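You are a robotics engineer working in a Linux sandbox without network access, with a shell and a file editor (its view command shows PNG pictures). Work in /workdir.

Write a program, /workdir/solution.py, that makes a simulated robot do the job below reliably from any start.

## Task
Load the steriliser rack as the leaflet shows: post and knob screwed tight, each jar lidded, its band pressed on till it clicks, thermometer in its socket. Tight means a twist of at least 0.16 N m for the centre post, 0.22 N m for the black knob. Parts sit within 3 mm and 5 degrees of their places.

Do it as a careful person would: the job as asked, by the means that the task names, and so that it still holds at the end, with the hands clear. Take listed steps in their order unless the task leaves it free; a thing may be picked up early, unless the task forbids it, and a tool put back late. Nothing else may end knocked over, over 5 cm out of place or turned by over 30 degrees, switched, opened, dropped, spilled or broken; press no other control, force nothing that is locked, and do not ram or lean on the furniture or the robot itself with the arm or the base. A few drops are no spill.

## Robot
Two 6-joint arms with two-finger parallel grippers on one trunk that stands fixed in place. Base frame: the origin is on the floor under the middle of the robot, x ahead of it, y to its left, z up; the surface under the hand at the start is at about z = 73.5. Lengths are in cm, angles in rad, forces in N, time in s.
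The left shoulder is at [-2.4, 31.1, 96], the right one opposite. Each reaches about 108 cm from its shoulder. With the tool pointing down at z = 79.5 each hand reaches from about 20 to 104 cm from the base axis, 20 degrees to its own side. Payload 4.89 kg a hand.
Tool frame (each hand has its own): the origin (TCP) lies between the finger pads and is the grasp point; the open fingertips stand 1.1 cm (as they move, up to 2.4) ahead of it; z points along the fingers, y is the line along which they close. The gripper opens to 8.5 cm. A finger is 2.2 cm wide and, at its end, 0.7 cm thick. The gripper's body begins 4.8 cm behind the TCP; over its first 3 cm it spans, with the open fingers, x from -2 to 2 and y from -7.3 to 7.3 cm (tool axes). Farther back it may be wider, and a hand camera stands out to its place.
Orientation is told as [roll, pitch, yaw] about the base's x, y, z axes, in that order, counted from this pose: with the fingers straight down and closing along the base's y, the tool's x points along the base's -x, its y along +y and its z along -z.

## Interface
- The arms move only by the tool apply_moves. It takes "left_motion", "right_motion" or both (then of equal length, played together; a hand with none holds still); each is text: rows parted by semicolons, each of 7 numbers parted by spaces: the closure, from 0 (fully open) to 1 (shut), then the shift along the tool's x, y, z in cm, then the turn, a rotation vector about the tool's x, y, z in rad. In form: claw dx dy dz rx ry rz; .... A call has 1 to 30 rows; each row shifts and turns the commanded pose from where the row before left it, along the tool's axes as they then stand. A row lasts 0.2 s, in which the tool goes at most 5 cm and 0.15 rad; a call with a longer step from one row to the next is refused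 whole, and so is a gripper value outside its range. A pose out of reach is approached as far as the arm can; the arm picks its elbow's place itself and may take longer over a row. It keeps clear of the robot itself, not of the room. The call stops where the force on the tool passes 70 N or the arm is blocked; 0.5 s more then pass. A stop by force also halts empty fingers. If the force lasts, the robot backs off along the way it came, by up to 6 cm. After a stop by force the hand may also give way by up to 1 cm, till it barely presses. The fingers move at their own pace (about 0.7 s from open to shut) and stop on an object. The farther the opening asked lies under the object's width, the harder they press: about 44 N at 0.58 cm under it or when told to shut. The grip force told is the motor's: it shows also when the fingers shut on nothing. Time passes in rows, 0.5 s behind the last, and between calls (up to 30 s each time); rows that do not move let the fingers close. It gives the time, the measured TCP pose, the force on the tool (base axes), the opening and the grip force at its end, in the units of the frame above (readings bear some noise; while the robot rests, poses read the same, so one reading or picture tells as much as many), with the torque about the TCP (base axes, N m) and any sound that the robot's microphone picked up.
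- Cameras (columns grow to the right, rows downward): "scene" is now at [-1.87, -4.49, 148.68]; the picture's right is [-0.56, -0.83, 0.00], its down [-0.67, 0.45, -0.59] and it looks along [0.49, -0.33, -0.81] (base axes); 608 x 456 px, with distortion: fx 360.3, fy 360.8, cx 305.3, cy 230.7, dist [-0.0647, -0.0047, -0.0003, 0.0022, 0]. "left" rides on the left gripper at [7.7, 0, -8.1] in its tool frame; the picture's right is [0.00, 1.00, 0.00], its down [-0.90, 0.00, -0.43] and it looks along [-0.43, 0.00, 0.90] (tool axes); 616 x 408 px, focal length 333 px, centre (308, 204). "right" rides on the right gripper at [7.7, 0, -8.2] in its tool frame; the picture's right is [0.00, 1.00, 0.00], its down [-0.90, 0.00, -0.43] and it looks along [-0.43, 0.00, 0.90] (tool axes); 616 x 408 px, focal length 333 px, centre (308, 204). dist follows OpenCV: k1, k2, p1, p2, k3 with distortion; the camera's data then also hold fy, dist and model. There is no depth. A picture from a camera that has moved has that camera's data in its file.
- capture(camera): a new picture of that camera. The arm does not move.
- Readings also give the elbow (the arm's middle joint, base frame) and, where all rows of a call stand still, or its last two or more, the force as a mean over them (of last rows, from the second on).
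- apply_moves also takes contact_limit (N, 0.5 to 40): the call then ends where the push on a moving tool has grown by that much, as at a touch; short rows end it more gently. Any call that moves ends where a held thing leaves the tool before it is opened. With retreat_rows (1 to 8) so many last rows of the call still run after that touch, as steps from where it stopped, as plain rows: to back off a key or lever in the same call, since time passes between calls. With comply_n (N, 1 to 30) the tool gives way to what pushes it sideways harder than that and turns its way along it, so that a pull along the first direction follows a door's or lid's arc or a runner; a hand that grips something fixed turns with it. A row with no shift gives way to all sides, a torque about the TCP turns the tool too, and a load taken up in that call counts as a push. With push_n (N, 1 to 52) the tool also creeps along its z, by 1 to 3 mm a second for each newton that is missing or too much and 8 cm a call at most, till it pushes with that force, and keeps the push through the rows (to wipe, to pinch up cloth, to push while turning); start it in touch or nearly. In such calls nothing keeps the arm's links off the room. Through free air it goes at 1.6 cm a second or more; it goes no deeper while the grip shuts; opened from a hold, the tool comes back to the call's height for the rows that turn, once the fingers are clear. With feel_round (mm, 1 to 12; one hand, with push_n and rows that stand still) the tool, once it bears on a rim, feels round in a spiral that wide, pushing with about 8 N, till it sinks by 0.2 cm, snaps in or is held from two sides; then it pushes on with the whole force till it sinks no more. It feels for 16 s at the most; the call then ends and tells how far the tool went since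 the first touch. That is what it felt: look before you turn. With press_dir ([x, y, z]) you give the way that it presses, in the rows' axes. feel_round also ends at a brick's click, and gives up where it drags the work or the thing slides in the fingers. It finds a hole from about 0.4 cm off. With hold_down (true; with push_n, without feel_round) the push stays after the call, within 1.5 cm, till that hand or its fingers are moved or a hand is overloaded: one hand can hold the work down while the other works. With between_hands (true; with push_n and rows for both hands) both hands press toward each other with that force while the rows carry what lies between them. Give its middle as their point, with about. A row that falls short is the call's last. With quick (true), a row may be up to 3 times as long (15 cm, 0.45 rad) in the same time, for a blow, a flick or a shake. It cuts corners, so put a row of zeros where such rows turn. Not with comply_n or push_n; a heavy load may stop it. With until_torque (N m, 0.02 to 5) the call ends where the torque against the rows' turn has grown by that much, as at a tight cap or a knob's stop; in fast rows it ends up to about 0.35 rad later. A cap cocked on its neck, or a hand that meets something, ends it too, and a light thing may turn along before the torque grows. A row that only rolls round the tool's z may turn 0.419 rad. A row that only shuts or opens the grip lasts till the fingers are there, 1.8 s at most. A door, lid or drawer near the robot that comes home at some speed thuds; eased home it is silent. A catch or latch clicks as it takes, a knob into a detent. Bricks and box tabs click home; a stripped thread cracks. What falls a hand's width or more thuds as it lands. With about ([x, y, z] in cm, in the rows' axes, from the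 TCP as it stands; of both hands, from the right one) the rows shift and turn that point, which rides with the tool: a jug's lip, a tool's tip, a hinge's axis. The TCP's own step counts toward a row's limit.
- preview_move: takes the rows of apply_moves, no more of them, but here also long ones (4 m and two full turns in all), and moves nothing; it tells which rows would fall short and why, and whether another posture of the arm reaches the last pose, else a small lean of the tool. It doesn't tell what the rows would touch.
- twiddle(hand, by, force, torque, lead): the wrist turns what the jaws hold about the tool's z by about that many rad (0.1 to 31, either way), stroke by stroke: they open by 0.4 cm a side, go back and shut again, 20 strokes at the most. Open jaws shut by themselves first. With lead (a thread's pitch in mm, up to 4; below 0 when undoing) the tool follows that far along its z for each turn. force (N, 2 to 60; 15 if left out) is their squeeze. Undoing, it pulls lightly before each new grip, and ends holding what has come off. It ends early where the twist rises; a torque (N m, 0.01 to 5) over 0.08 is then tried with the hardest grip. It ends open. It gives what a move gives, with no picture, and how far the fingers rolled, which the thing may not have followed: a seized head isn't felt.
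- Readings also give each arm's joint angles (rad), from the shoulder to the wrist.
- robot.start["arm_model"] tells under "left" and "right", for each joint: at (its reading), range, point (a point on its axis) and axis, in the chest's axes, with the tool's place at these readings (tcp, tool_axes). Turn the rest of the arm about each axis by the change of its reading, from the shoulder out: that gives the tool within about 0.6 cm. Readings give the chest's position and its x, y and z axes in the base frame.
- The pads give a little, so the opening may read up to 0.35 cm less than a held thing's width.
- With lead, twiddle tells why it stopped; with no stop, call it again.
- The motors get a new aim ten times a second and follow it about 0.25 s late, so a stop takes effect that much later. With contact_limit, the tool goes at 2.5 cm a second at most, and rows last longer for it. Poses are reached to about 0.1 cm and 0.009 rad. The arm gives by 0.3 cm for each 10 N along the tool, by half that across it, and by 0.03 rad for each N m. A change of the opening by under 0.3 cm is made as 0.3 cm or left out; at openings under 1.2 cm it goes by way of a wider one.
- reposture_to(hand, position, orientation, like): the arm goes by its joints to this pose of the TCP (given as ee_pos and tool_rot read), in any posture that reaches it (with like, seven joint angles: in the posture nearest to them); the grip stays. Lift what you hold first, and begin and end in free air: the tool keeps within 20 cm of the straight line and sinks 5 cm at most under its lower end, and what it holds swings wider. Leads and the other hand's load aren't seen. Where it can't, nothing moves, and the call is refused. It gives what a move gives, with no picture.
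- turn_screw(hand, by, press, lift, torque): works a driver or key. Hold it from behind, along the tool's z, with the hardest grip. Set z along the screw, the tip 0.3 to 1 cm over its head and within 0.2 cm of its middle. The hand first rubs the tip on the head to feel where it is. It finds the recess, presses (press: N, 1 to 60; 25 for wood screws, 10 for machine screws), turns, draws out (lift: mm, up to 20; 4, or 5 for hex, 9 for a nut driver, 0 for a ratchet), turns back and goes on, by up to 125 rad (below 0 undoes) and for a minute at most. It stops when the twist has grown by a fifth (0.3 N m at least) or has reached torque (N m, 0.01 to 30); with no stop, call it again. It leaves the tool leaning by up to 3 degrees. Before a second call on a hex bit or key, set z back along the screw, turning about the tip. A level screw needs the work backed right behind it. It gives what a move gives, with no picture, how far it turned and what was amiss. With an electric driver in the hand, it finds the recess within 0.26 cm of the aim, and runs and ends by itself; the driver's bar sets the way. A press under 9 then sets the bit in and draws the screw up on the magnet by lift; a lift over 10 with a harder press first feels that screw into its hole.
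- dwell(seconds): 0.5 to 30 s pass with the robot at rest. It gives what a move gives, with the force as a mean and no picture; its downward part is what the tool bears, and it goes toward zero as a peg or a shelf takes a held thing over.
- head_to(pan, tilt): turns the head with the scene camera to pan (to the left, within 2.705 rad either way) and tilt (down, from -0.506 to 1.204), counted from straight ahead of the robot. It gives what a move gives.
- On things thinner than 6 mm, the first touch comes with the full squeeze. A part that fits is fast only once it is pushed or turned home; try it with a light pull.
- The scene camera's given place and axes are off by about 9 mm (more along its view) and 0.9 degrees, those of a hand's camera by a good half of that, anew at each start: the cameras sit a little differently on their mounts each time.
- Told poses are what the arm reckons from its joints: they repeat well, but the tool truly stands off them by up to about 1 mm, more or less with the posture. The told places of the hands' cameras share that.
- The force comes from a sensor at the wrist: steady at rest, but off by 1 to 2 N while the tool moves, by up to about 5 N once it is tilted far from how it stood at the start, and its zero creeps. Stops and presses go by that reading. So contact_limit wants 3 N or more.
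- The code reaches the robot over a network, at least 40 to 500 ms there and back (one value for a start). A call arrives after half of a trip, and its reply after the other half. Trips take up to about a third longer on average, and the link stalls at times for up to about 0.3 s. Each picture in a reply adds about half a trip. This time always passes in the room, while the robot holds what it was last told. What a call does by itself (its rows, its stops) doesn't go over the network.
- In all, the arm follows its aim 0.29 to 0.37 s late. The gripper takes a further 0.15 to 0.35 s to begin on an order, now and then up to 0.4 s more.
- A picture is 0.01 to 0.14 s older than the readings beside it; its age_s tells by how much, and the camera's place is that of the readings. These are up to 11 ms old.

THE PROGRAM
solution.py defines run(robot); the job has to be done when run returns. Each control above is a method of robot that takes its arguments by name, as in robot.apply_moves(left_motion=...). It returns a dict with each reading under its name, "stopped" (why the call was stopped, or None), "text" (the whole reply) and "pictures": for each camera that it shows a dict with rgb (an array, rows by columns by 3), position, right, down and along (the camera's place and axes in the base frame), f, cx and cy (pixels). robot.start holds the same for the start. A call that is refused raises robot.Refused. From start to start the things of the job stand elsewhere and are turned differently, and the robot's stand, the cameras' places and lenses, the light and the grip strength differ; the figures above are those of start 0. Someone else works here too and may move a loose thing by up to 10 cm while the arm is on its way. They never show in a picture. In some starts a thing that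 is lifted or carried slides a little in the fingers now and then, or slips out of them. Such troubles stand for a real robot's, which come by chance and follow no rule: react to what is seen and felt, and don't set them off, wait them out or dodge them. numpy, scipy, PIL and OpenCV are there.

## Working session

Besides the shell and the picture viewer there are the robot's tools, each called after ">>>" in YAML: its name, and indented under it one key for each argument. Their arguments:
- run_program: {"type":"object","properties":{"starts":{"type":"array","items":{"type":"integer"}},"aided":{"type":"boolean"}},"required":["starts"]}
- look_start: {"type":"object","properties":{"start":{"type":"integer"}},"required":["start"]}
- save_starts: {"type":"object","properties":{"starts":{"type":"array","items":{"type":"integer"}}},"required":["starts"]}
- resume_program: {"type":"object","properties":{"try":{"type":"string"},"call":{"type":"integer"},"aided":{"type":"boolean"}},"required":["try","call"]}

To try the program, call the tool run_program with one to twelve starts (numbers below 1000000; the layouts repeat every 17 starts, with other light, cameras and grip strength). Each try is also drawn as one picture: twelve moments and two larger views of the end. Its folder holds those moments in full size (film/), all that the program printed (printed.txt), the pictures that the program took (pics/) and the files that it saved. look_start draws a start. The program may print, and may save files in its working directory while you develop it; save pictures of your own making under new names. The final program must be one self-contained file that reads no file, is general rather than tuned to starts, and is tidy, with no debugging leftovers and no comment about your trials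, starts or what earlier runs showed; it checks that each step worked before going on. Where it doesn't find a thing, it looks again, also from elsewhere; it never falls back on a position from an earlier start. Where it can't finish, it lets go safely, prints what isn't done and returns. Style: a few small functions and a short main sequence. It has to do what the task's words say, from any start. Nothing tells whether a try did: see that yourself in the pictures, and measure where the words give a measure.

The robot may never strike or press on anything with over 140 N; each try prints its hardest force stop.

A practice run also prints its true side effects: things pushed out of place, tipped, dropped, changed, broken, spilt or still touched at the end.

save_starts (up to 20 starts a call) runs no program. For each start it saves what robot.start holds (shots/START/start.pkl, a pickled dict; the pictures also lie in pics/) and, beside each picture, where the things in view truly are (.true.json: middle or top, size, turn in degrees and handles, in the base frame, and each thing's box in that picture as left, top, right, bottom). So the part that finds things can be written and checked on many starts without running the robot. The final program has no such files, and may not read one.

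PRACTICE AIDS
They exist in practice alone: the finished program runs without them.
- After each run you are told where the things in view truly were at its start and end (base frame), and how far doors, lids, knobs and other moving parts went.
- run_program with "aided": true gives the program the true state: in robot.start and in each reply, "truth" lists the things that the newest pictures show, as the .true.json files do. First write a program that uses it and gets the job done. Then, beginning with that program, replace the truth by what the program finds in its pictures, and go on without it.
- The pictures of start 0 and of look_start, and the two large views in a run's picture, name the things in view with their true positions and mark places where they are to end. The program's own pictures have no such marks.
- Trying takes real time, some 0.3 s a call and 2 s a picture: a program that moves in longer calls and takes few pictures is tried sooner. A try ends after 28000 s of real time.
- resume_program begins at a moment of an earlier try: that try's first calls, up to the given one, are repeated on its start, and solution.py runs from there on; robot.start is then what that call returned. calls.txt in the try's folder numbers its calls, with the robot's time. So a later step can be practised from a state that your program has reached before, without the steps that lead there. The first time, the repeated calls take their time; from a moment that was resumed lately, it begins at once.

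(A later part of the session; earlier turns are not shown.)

>>> run_program:
  starts: [35,40,58,43,48,36,38,42,44,45,47,50]
  aided: true

```text
start 35: the program ran to its end; ended at 1238 s after 592 calls; force stops 0; side effects: none; picture: runs/022_start35/film.png
truly, at the start (base frame, cm): steriliser rack middle [67.9, -44.9, 76.3], turned 178.0 degrees; jar of cherries middle [52.1, -29.5, 77.2], turned -171.0 degrees; jar of cherries middle [40.6, -23.6, 77.2], turned 53.0 degrees; jar of cherries middle [52.6, -13.1, 77.2], turned -36.0 degrees; jar of cherries middle [42.7, -9.0, 77.2], turned -50.0 degrees; jar of cherries middle [65.2, -29.0, 77.2], turned -98.0 degrees; glass lid middle [72.4, -93.2, 75.0], turned -95.0 degrees; glass lid middle [64.2, -79.9, 75.0], turned -39.0 degrees; glass lid middle [43.0, -93.0, 75.0], turned 127.0 degrees; glass lid middle [43.0, -76.9, 75.0], turned 24.0 degrees; glass lid middle [52.9, -82.4, 75.0], turned 2.0 degrees; blue hold-down star middle [70.0, -12.1, 74.8], turned -54.0 degrees; dial thermometer middle [56.5, -74.1, 74.6], turned 57.0 degrees; centre post middle [74.3, -70.2, 80.9], turned -87.0 degrees; brass band middle [37.1, -56.1, 74.3], turned -165.0 degrees; brass band middle [62.4, -61.1, 74.3], turned 96.0 degrees
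truly, at the end (base frame, cm): steriliser rack middle [67.9, -44.9, 76.3], turned 178.0 degrees; jar of cherries middle [74.2, -47.2, 78.4], turned -150.0 degrees; jar of cherries middle [67.6, -51.5, 78.4], turned 119.0 degrees; jar of cherries middle [72.0, -39.6, 78.4], turned -143.0 degrees; jar of cherries middle [64.3, -39.3, 78.4], turned -89.0 degrees; jar of cherries middle [61.5, -46.7, 78.4], turned -40.0 degrees; glass lid middle [74.3, -47.2, 83.0], turned 178.0 degrees; glass lid middle [72.0, -39.7, 83.0], turned 89.0 degrees; glass lid middle [67.6, -51.5, 83.0], turned 5.0 degrees; blue hold-down star middle [68.3, -44.4, 84.5], turned -38.0 degrees; dial thermometer middle [68.2, -35.6, 81.4], turned 11.0 degrees; centre post middle [67.9, -44.9, 80.9], turned -64.0 degrees; brass band middle [72.0, -39.6, 82.4], turned -62.0 degrees; brass band middle [61.5, -46.7, 82.4], turned 70.0 degrees; brass band middle [67.6, -51.5, 82.4], turned 100.0 degrees; brass band middle [74.2, -47.2, 82.4], turned -103.0 degrees
The rack is loaded.
calls 592 real 1702 s

start 40: the program ran to its end; ended at 1267 s after 565 calls; force stops 0; side effects: none; picture: runs/022_start40/film.png
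truly, at the start (base frame, cm): steriliser rack middle [58.6, -46.0, 76.3], turned -90.0 degrees; jar of cherries middle [41.9, -33.6, 77.2], turned -147.0 degrees; jar of cherries middle [43.0, -23.7, 77.2], turned -52.0 degrees; jar of cherries middle [47.5, -10.7, 77.2], turned 157.0 degrees; jar of cherries middle [36.8, -2.5, 77.2], turned 36.0 degrees; jar of cherries middle [67.4, -28.8, 77.2], turned 12.0 degrees; glass lid middle [51.3, -93.5, 75.0], turned -178.0 degrees; glass lid middle [50.9, -82.9, 75.0], turned -80.0 degrees; glass lid middle [58.7, -85.8, 75.0], turned 90.0 degrees; glass lid middle [53.0, -101.1, 75.0], turned -79.0 degrees; glass lid middle [30.4, -92.3, 75.0], turned -4.0 degrees; blue hold-down star middle [64.7, -12.1, 74.8], turned -52.0 degrees; dial thermometer middle [44.6, -58.5, 74.6], turned -31.0 degrees; centre post middle [69.3, -72.3, 80.9], turned -89.0 degrees; brass band middle [46.2, -74.4, 74.3], turned 108.0 degrees; brass band middle [64.1, -62.4, 74.3], turned 62.0 degrees
truly, at the end (base frame, cm): steriliser rack middle [58.6, -46.0, 76.3], turned -90.0 degrees; jar of cherries middle [60.7, -52.3, 78.4], turned 152.0 degrees; jar of cherries middle [53.2, -49.9, 78.4], turned 173.0 degrees; jar of cherries middle [60.7, -39.7, 78.4], turned 53.0 degrees; jar of cherries middle [53.3, -42.0, 78.4], turned -1.0 degrees; jar of cherries middle [65.3, -46.1, 78.4], turned -25.0 degrees; glass lid middle [65.4, -46.1, 83.0], turned -133.0 degrees; glass lid middle [53.3, -49.9, 83.0], turned -42.0 degrees; glass lid middle [60.7, -39.7, 83.0], turned 166.0 degrees; glass lid middle [53.3, -42.0, 83.0], turned -36.0 degrees; glass lid middle [60.7, -52.3, 83.0], turned 41.0 degrees; blue hold-down star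 middle [58.8, -46.6, 84.5], turned -162.0 degrees; dial thermometer middle [49.5, -46.0, 81.4], turned -14.0 degrees; centre post middle [58.6, -46.0, 80.9], turned -68.0 degrees; brass band middle [53.2, -49.9, 82.4], turned -163.0 degrees; brass band middle [60.7, -52.3, 82.4], turned 91.0 degrees
The rack is loaded.
calls 565 real 1778 s

start 58: the program ran to its end; ended at 1289 s after 545 calls; force stops 0; side effects: none; picture: runs/022_start58/film.png
truly, at the start (base frame, cm): steriliser rack middle [53.8, -40.8, 76.3], turned -89.0 degrees; jar of cherries middle [51.5, -24.5, 77.2], turned 123.0 degrees; jar of cherries middle [34.1, -5.4, 77.2], turned -125.0 degrees; jar of cherries middle [44.4, -3.0, 77.2], turned -76.0 degrees; jar of cherries middle [28.9, 5.4, 77.2], turned -61.0 degrees; jar of cherries middle [36.2, -22.1, 77.2], turned -110.0 degrees; glass lid middle [34.3, -42.6, 75.0], turned 13.0 degrees; glass lid middle [28.6, -66.4, 75.0], turned 94.0 degrees; glass lid middle [46.2, -82.7, 75.0], turned 65.0 degrees; glass lid middle [39.7, -64.6, 75.0], turned 35.0 degrees; glass lid middle [47.3, -93.5, 75.0], turned -124.0 degrees; blue hold-down star middle [60.0, -7.1, 74.8], turned -54.0 degrees; dial thermometer middle [36.0, -59.7, 74.6], turned -7.0 degrees; centre post middle [56.9, -68.3, 80.9], turned -103.0 degrees; brass band middle [28.7, -77.1, 74.3], turned -101.0 degrees; brass band middle [47.9, -59.5, 74.3], turned 8.0 degrees
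truly, at the end (base frame, cm): steriliser rack middle [53.8, -40.8, 76.3], turned -90.0 degrees; jar of cherries middle [55.9, -47.0, 78.4], turned 86.0 degrees; jar of cherries middle [48.4, -44.8, 78.4], turned 100.0 degrees; jar of cherries middle [60.4, -40.7, 78.4], turned -143.0 degrees; jar of cherries middle [48.4, -36.9, 78.4], turned -114.0 degrees; jar of cherries middle [55.8, -34.4, 78.4], turned 154.0 degrees; glass lid middle [56.0, -47.0, 83.0], turned 20.0 degrees; glass lid middle [48.5, -36.9, 83.0], turned 117.0 degrees; glass lid middle [60.4, -40.6, 83.0], turned 112.0 degrees; glass lid middle [48.4, -44.8, 83.0], turned 21.0 degrees; glass lid middle [55.9, -34.4, 83.0], turned -33.0 degrees; blue hold-down star middle [54.4, -40.8, 84.5], turned -90.0 degrees; dial thermometer middle [44.5, -41.0, 81.4], turned 60.0 degrees; centre post middle [53.8, -40.8, 80.9], turned -70.0 degrees; brass band middle [48.4, -36.9, 82.4], turned -64.0 degrees; brass band middle [55.9, -47.0, 82.4], turned -31.0 degrees
The rack is loaded.
calls 545 real 1784 s

start 43: the program ran to its end; ended at 1435 s after 593 calls; force stops 0; side effects: none; picture: runs/022_start43/film.png
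truly, at the start (base frame, cm): steriliser rack middle [63.6, -46.0, 76.3], turned -90.0 degrees; jar of cherries middle [46.9, -12.8, 77.2], turned -100.0 degrees; jar of cherries middle [55.6, -17.8, 77.2], turned -103.0 degrees; jar of cherries middle [61.4, -29.4, 77.2], turned -138.0 degrees; jar of cherries middle [41.1, 6.8, 77.2], turned -150.0 degrees; jar of cherries middle [72.7, -30.0, 77.2], turned 174.0 degrees; glass lid middle [44.2, -33.9, 75.0], turned -149.0 degrees; glass lid middle [45.6, -43.8, 75.0], turned 91.0 degrees; glass lid middle [61.0, -62.8, 75.0], turned -36.0 degrees; glass lid middle [47.6, -94.5, 75.0], turned 36.0 degrees; glass lid middle [59.0, -94.4, 75.0], turned 161.0 degrees; blue hold-down star middle [70.0, -12.1, 74.8], turned -54.0 degrees; dial thermometer middle [77.7, -51.7, 74.6], turned 151.0 degrees; centre post middle [72.0, -71.4, 80.9], turned -99.0 degrees; brass band middle [73.1, -62.6, 74.3], turned -138.0 degrees; brass band middle [56.0, -71.8, 74.3], turned -169.0 degrees
truly, at the end (base frame, cm): steriliser rack middle [63.6, -46.0, 76.3], turned -90.0 degrees; jar of cherries middle [58.3, -49.8, 78.4], turned -40.0 degrees; jar of cherries middle [58.2, -42.2, 78.4], turned -118.0 degrees; jar of cherries middle [65.7, -52.4, 78.4], turned -176.0 degrees; jar of cherries middle [65.6, -39.7, 78.4], turned 83.0 degrees; jar of cherries middle [70.2, -46.1, 78.4], turned 136.0 degrees; glass lid middle [65.6, -39.6, 83.0], turned -119.0 degrees; glass lid middle [70.3, -46.1, 83.0], turned 98.0 degrees; glass lid middle [65.7, -52.4, 83.0], turned 24.0 degrees; glass lid middle [58.3, -49.8, 83.0], turned 81.0 degrees; glass lid middle [58.2, -42.2, 83.0], turned -162.0 degrees; blue hold-down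 star middle [64.3, -46.1, 84.5], turned -90.0 degrees; dial thermometer middle [54.2, -46.0, 81.4], turned -10.0 degrees; centre post middle [63.6, -46.0, 80.9], turned -66.0 degrees; brass band middle [65.7, -52.4, 82.4], turned -123.0 degrees; brass band middle [58.3, -49.8, 82.4], turned -131.0 degrees
The rack is loaded.
calls 593 real 1959 s

start 48: the program ran to its end; ended at 1289 s after 661 calls; force stops 0; side effects: none; picture: runs/022_start48/film.png
truly, at the start (base frame, cm): steriliser rack middle [53.6, -46.0, 76.3], turned -90.0 degrees; jar of cherries middle [35.3, -51.1, 77.2], turned -116.0 degrees; jar of cherries middle [34.0, -12.1, 77.2], turned -113.0 degrees; jar of cherries middle [34.8, -40.3, 77.2], turned 72.0 degrees; jar of cherries middle [49.0, 6.6, 77.2], turned 78.0 degrees; jar of cherries middle [56.3, -28.5, 77.2], turned 15.0 degrees; glass lid middle [36.3, -62.3, 75.0], turned -72.0 degrees; glass lid middle [41.3, -70.4, 75.0], turned -111.0 degrees; glass lid middle [44.5, -83.6, 75.0], turned 104.0 degrees; glass lid middle [63.7, -91.5, 75.0], turned -94.0 degrees; glass lid middle [54.4, -94.5, 75.0], turned -65.0 degrees; blue hold-down star middle [55.0, -10.3, 74.8], turned -176.0 degrees; dial thermometer middle [58.6, -63.7, 74.6], turned 168.0 degrees; centre post middle [63.4, -69.6, 80.9], turned -87.0 degrees; brass band middle [49.9, -62.0, 74.3], turned -138.0 degrees; brass band middle [53.7, -71.6, 74.3], turned -82.0 degrees
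truly, at the end (base frame, cm): steriliser rack middle [53.6, -46.0, 76.3], turned -91.0 degrees; jar of cherries middle [48.3, -42.0, 78.4], turned -72.0 degrees; jar of cherries middle [55.7, -39.7, 78.4], turned 134.0 degrees; jar of cherries middle [55.5, -52.3, 78.4], turned 18.0 degrees; jar of cherries middle [60.3, -46.0, 78.4], turned 1.0 degrees; jar of cherries middle [48.2, -49.7, 78.4], turned -121.0 degrees; glass lid middle [48.3, -49.8, 83.0], turned -30.0 degrees; glass lid middle [55.6, -52.2, 83.0], turned -88.0 degrees; glass lid middle [60.3, -45.9, 83.0], turned 139.0 degrees; glass lid middle [55.7, -39.7, 83.0], turned -12.0 degrees; glass lid middle [48.2, -42.0, 83.0], turned -28.0 degrees; blue hold-down star middle [53.1, -46.4, 84.5], turned 129.0 degrees; dial thermometer middle [58.6, -63.7, 74.6], turned 168.0 degrees; centre post middle [53.6, -46.0, 80.9], turned -65.0 degrees; brass band middle [55.5, -52.3, 82.4], turned 41.0 degrees; brass band middle [48.2, -49.7, 82.4], turned 22.0 degrees
star: it is not in its place
star: it is not to be seen
star: it is not to be seen
star: it is not to be seen
star: it is not to be seen
star: it is not to be seen
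star: it is not to be seen
star: it is not to be seen
Not done: the star is not in its place.
calls 661 real 1645 s

start 36: the program ran to its end; ended at 1503 s after 569 calls; force stops 0; side effects: none; picture: runs/022_start36/film.png
truly, at the start (base frame, cm): steriliser rack middle [58.6, -51.0, 76.3], turned -90.0 degrees; jar of cherries middle [42.5, -42.0, 77.2], turned 115.0 degrees; jar of cherries middle [39.7, -32.3, 77.2], turned 2.0 degrees; jar of cherries middle [43.7, -22.4, 77.2], turned -98.0 degrees; jar of cherries middle [37.5, -11.6, 77.2], turned 77.0 degrees; jar of cherries middle [71.5, -34.1, 77.2], turned -96.0 degrees; glass lid middle [41.8, -57.1, 75.0], turned -6.0 degrees; glass lid middle [70.2, -93.7, 75.0], turned -134.0 degrees; glass lid middle [40.7, -66.2, 75.0], turned 58.0 degrees; glass lid middle [38.9, -78.5, 75.0], turned 78.0 degrees; glass lid middle [47.7, -103.9, 75.0], turned -90.0 degrees; blue hold-down star middle [61.4, -17.0, 74.8], turned -46.0 degrees; dial thermometer middle [45.1, -71.5, 74.6], turned -32.0 degrees; centre post middle [67.2, -75.9, 80.9], turned -90.0 degrees; brass band middle [66.9, -67.6, 74.3], turned -148.0 degrees; brass band middle [55.0, -80.0, 74.3], turned -74.0 degrees
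truly, at the end (base frame, cm): steriliser rack middle [58.6, -51.0, 76.3], turned -90.0 degrees; jar of cherries middle [53.3, -47.0, 78.4], turned 138.0 degrees; jar of cherries middle [60.7, -57.3, 78.4], turned -60.0 degrees; jar of cherries middle [53.4, -54.8, 78.4], turned 149.0 degrees; jar of cherries middle [60.7, -44.6, 78.4], turned -35.0 degrees; jar of cherries middle [65.3, -51.1, 78.4], turned -124.0 degrees; glass lid middle [53.4, -47.0, 83.0], turned 16.0 degrees; glass lid middle [53.4, -54.8, 83.0], turned -97.0 degrees; glass lid middle [65.3, -51.1, 83.0], turned 92.0 degrees; glass lid middle [60.7, -57.3, 83.0], turned 172.0 degrees; glass lid middle [60.8, -44.6, 83.0], turned 5.0 degrees; blue hold-down star middle [59.3, -51.0, 84.5], turned -92.0 degrees; dial thermometer middle [49.4, -50.9, 81.4], turned 160.0 degrees; centre post middle [58.6, -51.0, 80.9], turned -68.0 degrees; brass band middle [60.7, -57.3, 82.4], turned -129.0 degrees; brass band middle [60.7, -44.6, 82.4], turned -130.0 degrees
knob: it is not to be seen
The rack is loaded.
calls 569 real 2024 s

start 38: the program ran to its end; ended at 1341 s after 632 calls; force stops 0; side effects: none; picture: runs/022_start38/film.png
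truly, at the start (base frame, cm): steriliser rack middle [53.6, -41.0, 76.3], turned -90.0 degrees; jar of cherries middle [31.3, -25.4, 77.2], turned 80.0 degrees; jar of cherries middle [46.1, -15.1, 77.2], turned -110.0 degrees; jar of cherries middle [25.8, -3.4, 77.2], turned 158.0 degrees; jar of cherries middle [39.0, 7.4, 77.2], turned 73.0 degrees; jar of cherries middle [49.8, -23.9, 77.2], turned -83.0 degrees; glass lid middle [34.7, -65.7, 75.0], turned -103.0 degrees; glass lid middle [63.9, -60.5, 75.0], turned -89.0 degrees; glass lid middle [25.5, -88.6, 75.0], turned -80.0 degrees; glass lid middle [45.6, -69.9, 75.0], turned 125.0 degrees; glass lid middle [39.0, -90.9, 75.0], turned -164.0 degrees; blue hold-down star middle [60.0, -7.1, 74.8], turned -54.0 degrees; dial thermometer middle [52.2, -65.3, 74.6], turned -167.0 degrees; centre post middle [62.4, -68.3, 80.9], turned -83.0 degrees; brass band middle [37.3, -45.4, 74.3], turned 173.0 degrees; brass band middle [31.4, -75.8, 74.3], turned 176.0 degrees
truly, at the end (base frame, cm): steriliser rack middle [53.6, -40.9, 76.3], turned -92.0 degrees; jar of cherries middle [55.5, -47.2, 78.4], turned 25.0 degrees; jar of cherries middle [48.2, -44.6, 78.4], turned 137.0 degrees; jar of cherries middle [60.2, -41.0, 78.4], turned 74.0 degrees; jar of cherries middle [55.8, -34.7, 78.4], turned -56.0 degrees; jar of cherries middle [48.4, -36.8, 78.4], turned -61.0 degrees; glass lid middle [55.8, -34.8, 83.0], turned -23.0 degrees; glass lid middle [55.5, -47.2, 83.0], turned -91.0 degrees; glass lid middle [60.2, -41.0, 83.0], turned -6.0 degrees; glass lid middle [48.2, -44.6, 83.0], turned 161.0 degrees; glass lid middle [48.4, -36.8, 83.0], turned -110.0 degrees; blue hold-down star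 middle [54.2, -41.0, 84.5], turned -92.0 degrees; dial thermometer middle [44.3, -40.8, 81.4], turned -10.0 degrees; centre post middle [53.6, -40.9, 80.9], turned -54.0 degrees; brass band middle [48.2, -44.6, 82.4], turned -137.0 degrees; brass band middle [55.8, -34.7, 82.4], turned -35.0 degrees
jar: it slipped
The rack is loaded.
calls 632 real 1824 s

start 42: the program ran to its end; ended at 1516 s after 605 calls; force stops 0; side effects: none; picture: runs/022_start42/film.png
truly, at the start (base frame, cm): steriliser rack middle [53.6, -41.0, 76.3], turned -90.0 degrees; jar of cherries middle [36.6, -21.8, 77.2], turned -106.0 degrees; jar of cherries middle [45.8, -4.0, 77.2], turned -145.0 degrees; jar of cherries middle [51.7, -24.0, 77.2], turned -143.0 degrees; jar of cherries middle [45.9, 6.6, 77.2], turned -31.0 degrees; jar of cherries middle [63.5, -21.9, 77.2], turned 31.0 degrees; glass lid middle [33.9, -36.7, 75.0], turned -8.0 degrees; glass lid middle [28.2, -58.5, 75.0], turned -160.0 degrees; glass lid middle [42.4, -96.0, 75.0], turned -152.0 degrees; glass lid middle [66.2, -56.1, 75.0], turned -87.0 degrees; glass lid middle [47.7, -74.1, 75.0], turned 163.0 degrees; blue hold-down star middle [60.7, -5.6, 74.8], turned -93.0 degrees; dial thermometer middle [63.8, -79.6, 74.6], turned 1.0 degrees; centre post middle [65.3, -65.3, 80.9], turned -118.0 degrees; brass band middle [48.8, -58.1, 74.3], turned -94.0 degrees; brass band middle [65.2, -94.4, 74.3], turned 91.0 degrees
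truly, at the end (base frame, cm): steriliser rack middle [53.7, -41.0, 76.3], turned -90.0 degrees; jar of cherries middle [55.8, -34.6, 78.4], turned 156.0 degrees; jar of cherries middle [48.4, -44.9, 78.4], turned 87.0 degrees; jar of cherries middle [55.7, -47.3, 78.4], turned 179.0 degrees; jar of cherries middle [48.4, -37.0, 78.4], turned -68.0 degrees; jar of cherries middle [60.3, -40.9, 78.4], turned -15.0 degrees; glass lid middle [55.8, -47.3, 83.0], turned -16.0 degrees; glass lid middle [48.5, -44.9, 83.0], turned -86.0 degrees; glass lid middle [55.8, -34.6, 83.0], turned -55.0 degrees; glass lid middle [48.4, -36.9, 83.0], turned -78.0 degrees; glass lid middle [60.3, -40.9, 83.0], turned -155.0 degrees; blue hold-down star middle [54.2, -41.0, 84.5], turned -90.0 degrees; dial thermometer middle [44.4, -40.8, 81.4], turned -55.0 degrees; centre post middle [53.7, -41.0, 80.9], turned -93.0 degrees; brass band middle [55.7, -47.3, 82.4], turned -109.0 degrees; brass band middle [48.4, -44.9, 82.4], turned -180.0 degrees
band: the fingers missed it
The rack is loaded.
calls 605 real 2037 s

start 44: the program ran to its end; ended at 1491 s after 677 calls; force stops 0; side effects: none; picture: runs/022_start44/film.png
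truly, at the start (base frame, cm): steriliser rack middle [64.8, -46.5, 76.3], turned -88.0 degrees; jar of cherries middle [36.7, -30.2, 77.2], turned 153.0 degrees; jar of cherries middle [46.6, -36.9, 77.2], turned -6.0 degrees; jar of cherries middle [46.7, -23.1, 77.2], turned -49.0 degrees; jar of cherries middle [44.2, -7.1, 77.2], turned -97.0 degrees; jar of cherries middle [72.3, -30.0, 77.2], turned 38.0 degrees; glass lid middle [58.0, -67.4, 75.0], turned -165.0 degrees; glass lid middle [43.4, -45.5, 75.0], turned 95.0 degrees; glass lid middle [61.8, -86.1, 75.0], turned -168.0 degrees; glass lid middle [63.3, -93.5, 75.0], turned -170.0 degrees; blue hold-down star middle [66.2, -12.6, 74.8], turned -45.0 degrees; dial thermometer middle [77.1, -69.9, 75.3], turned -44.0 degrees; centre post middle [73.1, -69.5, 80.9], turned -84.0 degrees; brass band middle [72.3, -61.8, 74.3], turned 90.0 degrees; brass band middle [34.8, -79.5, 74.3], turned 124.0 degrees; brass band middle [55.6, -76.1, 74.3], turned -61.0 degrees
truly, at the end (base frame, cm): steriliser rack middle [64.8, -46.5, 76.3], turned -88.0 degrees; jar of cherries middle [59.7, -50.6, 78.4], turned 58.0 degrees; jar of cherries middle [67.1, -52.6, 78.4], turned -64.0 degrees; jar of cherries middle [71.4, -46.3, 78.4], turned -92.0 degrees; jar of cherries middle [59.3, -42.7, 78.4], turned -124.0 degrees; jar of cherries middle [66.7, -40.2, 78.4], turned -42.0 degrees; glass lid middle [59.4, -42.7, 83.0], turned -150.0 degrees; glass lid middle [67.0, -52.6, 83.0], turned 87.0 degrees; glass lid middle [59.7, -50.6, 83.0], turned -120.0 degrees; glass lid middle [71.4, -46.3, 83.0], turned 99.0 degrees; glass lid middle [66.8, -40.3, 83.0], turned -94.0 degrees; blue hold-down star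 middle [65.1, -47.1, 84.5], turned -160.0 degrees; dial thermometer middle [55.5, -46.9, 81.4], turned -137.0 degrees; centre post middle [64.8, -46.5, 80.9], turned -65.0 degrees; brass band middle [67.1, -52.6, 82.4], turned -89.0 degrees; brass band middle [71.4, -46.3, 82.4], turned -166.0 degrees
star: the fingers missed it
thermometer: it is not where it was
The rack is loaded.
calls 677 real 1936 s

start 45: the program ran to its end; ended at 1374 s after 598 calls; force stops 0; side effects: none; picture: runs/022_start45/film.png
truly, at the start (base frame, cm): steriliser rack middle [56.3, -43.6, 76.3], turned -87.0 degrees; jar of cherries middle [33.0, -26.2, 77.2], turned -160.0 degrees; jar of cherries middle [43.2, -8.5, 77.2], turned -69.0 degrees; jar of cherries middle [59.1, -21.0, 77.2], turned 6.0 degrees; jar of cherries middle [27.6, -0.8, 77.2], turned 109.0 degrees; jar of cherries middle [51.4, -28.0, 77.2], turned 179.0 degrees; glass lid middle [31.5, -50.0, 75.0], turned 54.0 degrees; glass lid middle [40.0, -54.2, 75.0], turned -66.0 degrees; glass lid middle [44.0, -73.2, 75.0], turned -92.0 degrees; glass lid middle [45.6, -81.4, 75.0], turned -94.0 degrees; glass lid middle [56.5, -93.2, 75.0], turned 77.0 degrees; blue hold-down star middle [58.8, -3.9, 74.8], turned -77.0 degrees; dial thermometer middle [55.8, -81.2, 74.6], turned -127.0 degrees; centre post middle [62.2, -65.8, 80.9], turned -90.0 degrees; brass band middle [51.0, -62.6, 74.3], turned 170.0 degrees; brass band middle [55.5, -73.2, 74.3], turned 71.0 degrees
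truly, at the end (base frame, cm): steriliser rack middle [56.3, -43.5, 76.3], turned -88.0 degrees; jar of cherries middle [50.8, -39.8, 78.4], turned -165.0 degrees; jar of cherries middle [51.1, -47.5, 78.4], turned -15.0 degrees; jar of cherries middle [58.1, -37.1, 78.4], turned -83.0 degrees; jar of cherries middle [62.9, -43.2, 78.4], turned 28.0 degrees; jar of cherries middle [58.6, -49.8, 78.4], turned 159.0 degrees; glass lid middle [58.7, -49.8, 83.0], turned 71.0 degrees; glass lid middle [50.8, -39.9, 83.0], turned -35.0 degrees; glass lid middle [63.0, -43.2, 83.0], turned -51.0 degrees; glass lid middle [51.1, -47.5, 83.0], turned -39.0 degrees; glass lid middle [58.1, -37.1, 83.0], turned 154.0 degrees; blue hold-down star middle [56.9, -43.4, 84.5], turned -88.0 degrees; dial thermometer middle [47.1, -43.8, 81.4], turned 133.0 degrees; centre post middle [56.3, -43.5, 80.9], turned -66.0 degrees; brass band middle [58.6, -49.8, 82.4], turned 75.0 degrees; brass band middle [51.1, -47.5, 82.4], turned -129.0 degrees
The rack is loaded.
calls 598 real 1836 s

start 47: the program ran to its end; ended at 1521 s after 649 calls; force stops 0; side effects: none; picture: runs/022_start47/film.png
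truly, at the start (base frame, cm): steriliser rack middle [59.4, -48.0, 76.3], turned -92.0 degrees; jar of cherries middle [47.1, -21.2, 77.2], turned 120.0 degrees; jar of cherries middle [35.7, -19.2, 77.2], turned 41.0 degrees; jar of cherries middle [47.6, -11.6, 77.2], turned -79.0 degrees; jar of cherries middle [39.0, -2.7, 77.2], turned 166.0 degrees; jar of cherries middle [65.1, -30.1, 77.2], turned -137.0 degrees; glass lid middle [43.4, -58.9, 75.0], turned 2.0 degrees; glass lid middle [31.2, -80.3, 75.0], turned -41.0 degrees; glass lid middle [45.7, -67.6, 75.0], turned -180.0 degrees; glass lid middle [34.3, -64.0, 75.0], turned -139.0 degrees; glass lid middle [57.1, -69.0, 75.0], turned -121.0 degrees; blue hold-down star middle [64.9, -11.9, 74.8], turned -53.0 degrees; dial thermometer middle [53.4, -81.5, 74.6], turned -99.0 degrees; centre post middle [71.0, -71.1, 80.9], turned -101.0 degrees; brass band middle [41.7, -39.2, 74.3], turned 14.0 degrees; brass band middle [71.7, -88.9, 74.3], turned -5.0 degrees
truly, at the end (base frame, cm): steriliser rack middle [59.4, -48.0, 76.3], turned -93.0 degrees; jar of cherries middle [61.1, -54.4, 78.4], turned 37.0 degrees; jar of cherries middle [66.1, -48.4, 78.4], turned -14.0 degrees; jar of cherries middle [53.8, -51.6, 78.4], turned 135.0 degrees; jar of cherries middle [54.3, -43.8, 78.4], turned 126.0 degrees; jar of cherries middle [61.9, -41.9, 78.4], turned 137.0 degrees; glass lid middle [54.3, -43.9, 83.0], turned 32.0 degrees; glass lid middle [61.8, -41.9, 83.0], turned 54.0 degrees; glass lid middle [53.9, -51.7, 83.0], turned -146.0 degrees; glass lid middle [66.1, -48.5, 83.0], turned -96.0 degrees; glass lid middle [61.1, -54.4, 83.0], turned -101.0 degrees; blue hold-down star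 middle [59.6, -48.6, 84.5], turned -165.0 degrees; dial thermometer middle [50.2, -47.7, 81.4], turned -14.0 degrees; centre post middle [59.4, -48.0, 80.9], turned -84.0 degrees; brass band middle [61.9, -41.9, 82.4], turned 101.0 degrees; brass band middle [61.1, -54.4, 82.4], turned -58.0 degrees
jar: it slipped
star: it slipped
The rack is loaded.
calls 649 real 2105 s

start 50: the program ran to its end; ended at 1443 s after 712 calls; force stops 0; side effects: none; picture: runs/022_start50/film.png
truly, at the start (base frame, cm): steriliser rack middle [53.6, -51.0, 76.3], turned -90.0 degrees; jar of cherries middle [45.1, -32.1, 77.2], turned -94.0 degrees; jar of cherries middle [36.1, -28.2, 77.2], turned -19.0 degrees; jar of cherries middle [31.4, -43.1, 77.2], turned -113.0 degrees; jar of cherries middle [41.0, -1.8, 77.2], turned -96.0 degrees; jar of cherries middle [55.2, -28.8, 77.2], turned -61.0 degrees; glass lid middle [36.9, -53.9, 75.0], turned -149.0 degrees; glass lid middle [48.6, -96.5, 75.0], turned -105.0 degrees; glass lid middle [44.0, -69.6, 75.0], turned -11.0 degrees; glass lid middle [61.4, -94.4, 75.0], turned 111.0 degrees; glass lid middle [50.4, -105.7, 75.0], turned 55.0 degrees; blue hold-down star middle [55.1, -11.5, 74.8], turned 87.0 degrees; dial thermometer middle [60.0, -97.1, 75.4], turned -1.0 degrees; centre post middle [63.7, -75.7, 80.9], turned -82.0 degrees; brass band middle [54.0, -67.3, 74.3], turned -48.0 degrees; brass band middle [53.9, -76.2, 74.3], turned -90.0 degrees
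truly, at the end (base frame, cm): steriliser rack middle [53.6, -51.0, 76.3], turned -90.0 degrees; jar of cherries middle [48.2, -47.2, 78.4], turned -82.0 degrees; jar of cherries middle [55.6, -44.7, 78.4], turned -104.0 degrees; jar of cherries middle [55.7, -57.3, 78.4], turned -150.0 degrees; jar of cherries middle [48.4, -54.9, 78.4], turned 129.0 degrees; jar of cherries middle [60.1, -51.0, 78.4], turned -98.0 degrees; glass lid middle [48.2, -47.3, 83.0], turned 104.0 degrees; blue hold-down star middle [53.0, -50.7, 84.5], turned 58.0 degrees; dial thermometer middle [32.4, -32.2, 74.6], turned -54.0 degrees; centre post middle [53.6, -51.0, 80.9], turned -63.0 degrees; brass band middle [48.4, -54.9, 82.4], turned -78.0 degrees; brass band middle [55.7, -57.3, 82.4], turned -110.0 degrees; brass band middle [60.1, -51.0, 82.4], turned 35.0 degrees; brass band middle [55.6, -44.7, 82.4], turned 1.0 degrees; brass band middle [48.2, -47.2, 82.4], turned 80.0 degrees; black knob middle [62.4, -68.4, 74.6], turned 76.0 degrees
star: it is not in its place
star: it is not to be seen
star: it is not to be seen
star: it is not to be seen
star: it is not to be seen
star: it is not to be seen
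star: it is not to be seen
star: it is not to be seen
Not done: the star is not in its place.
calls 712 real 1786 s
```

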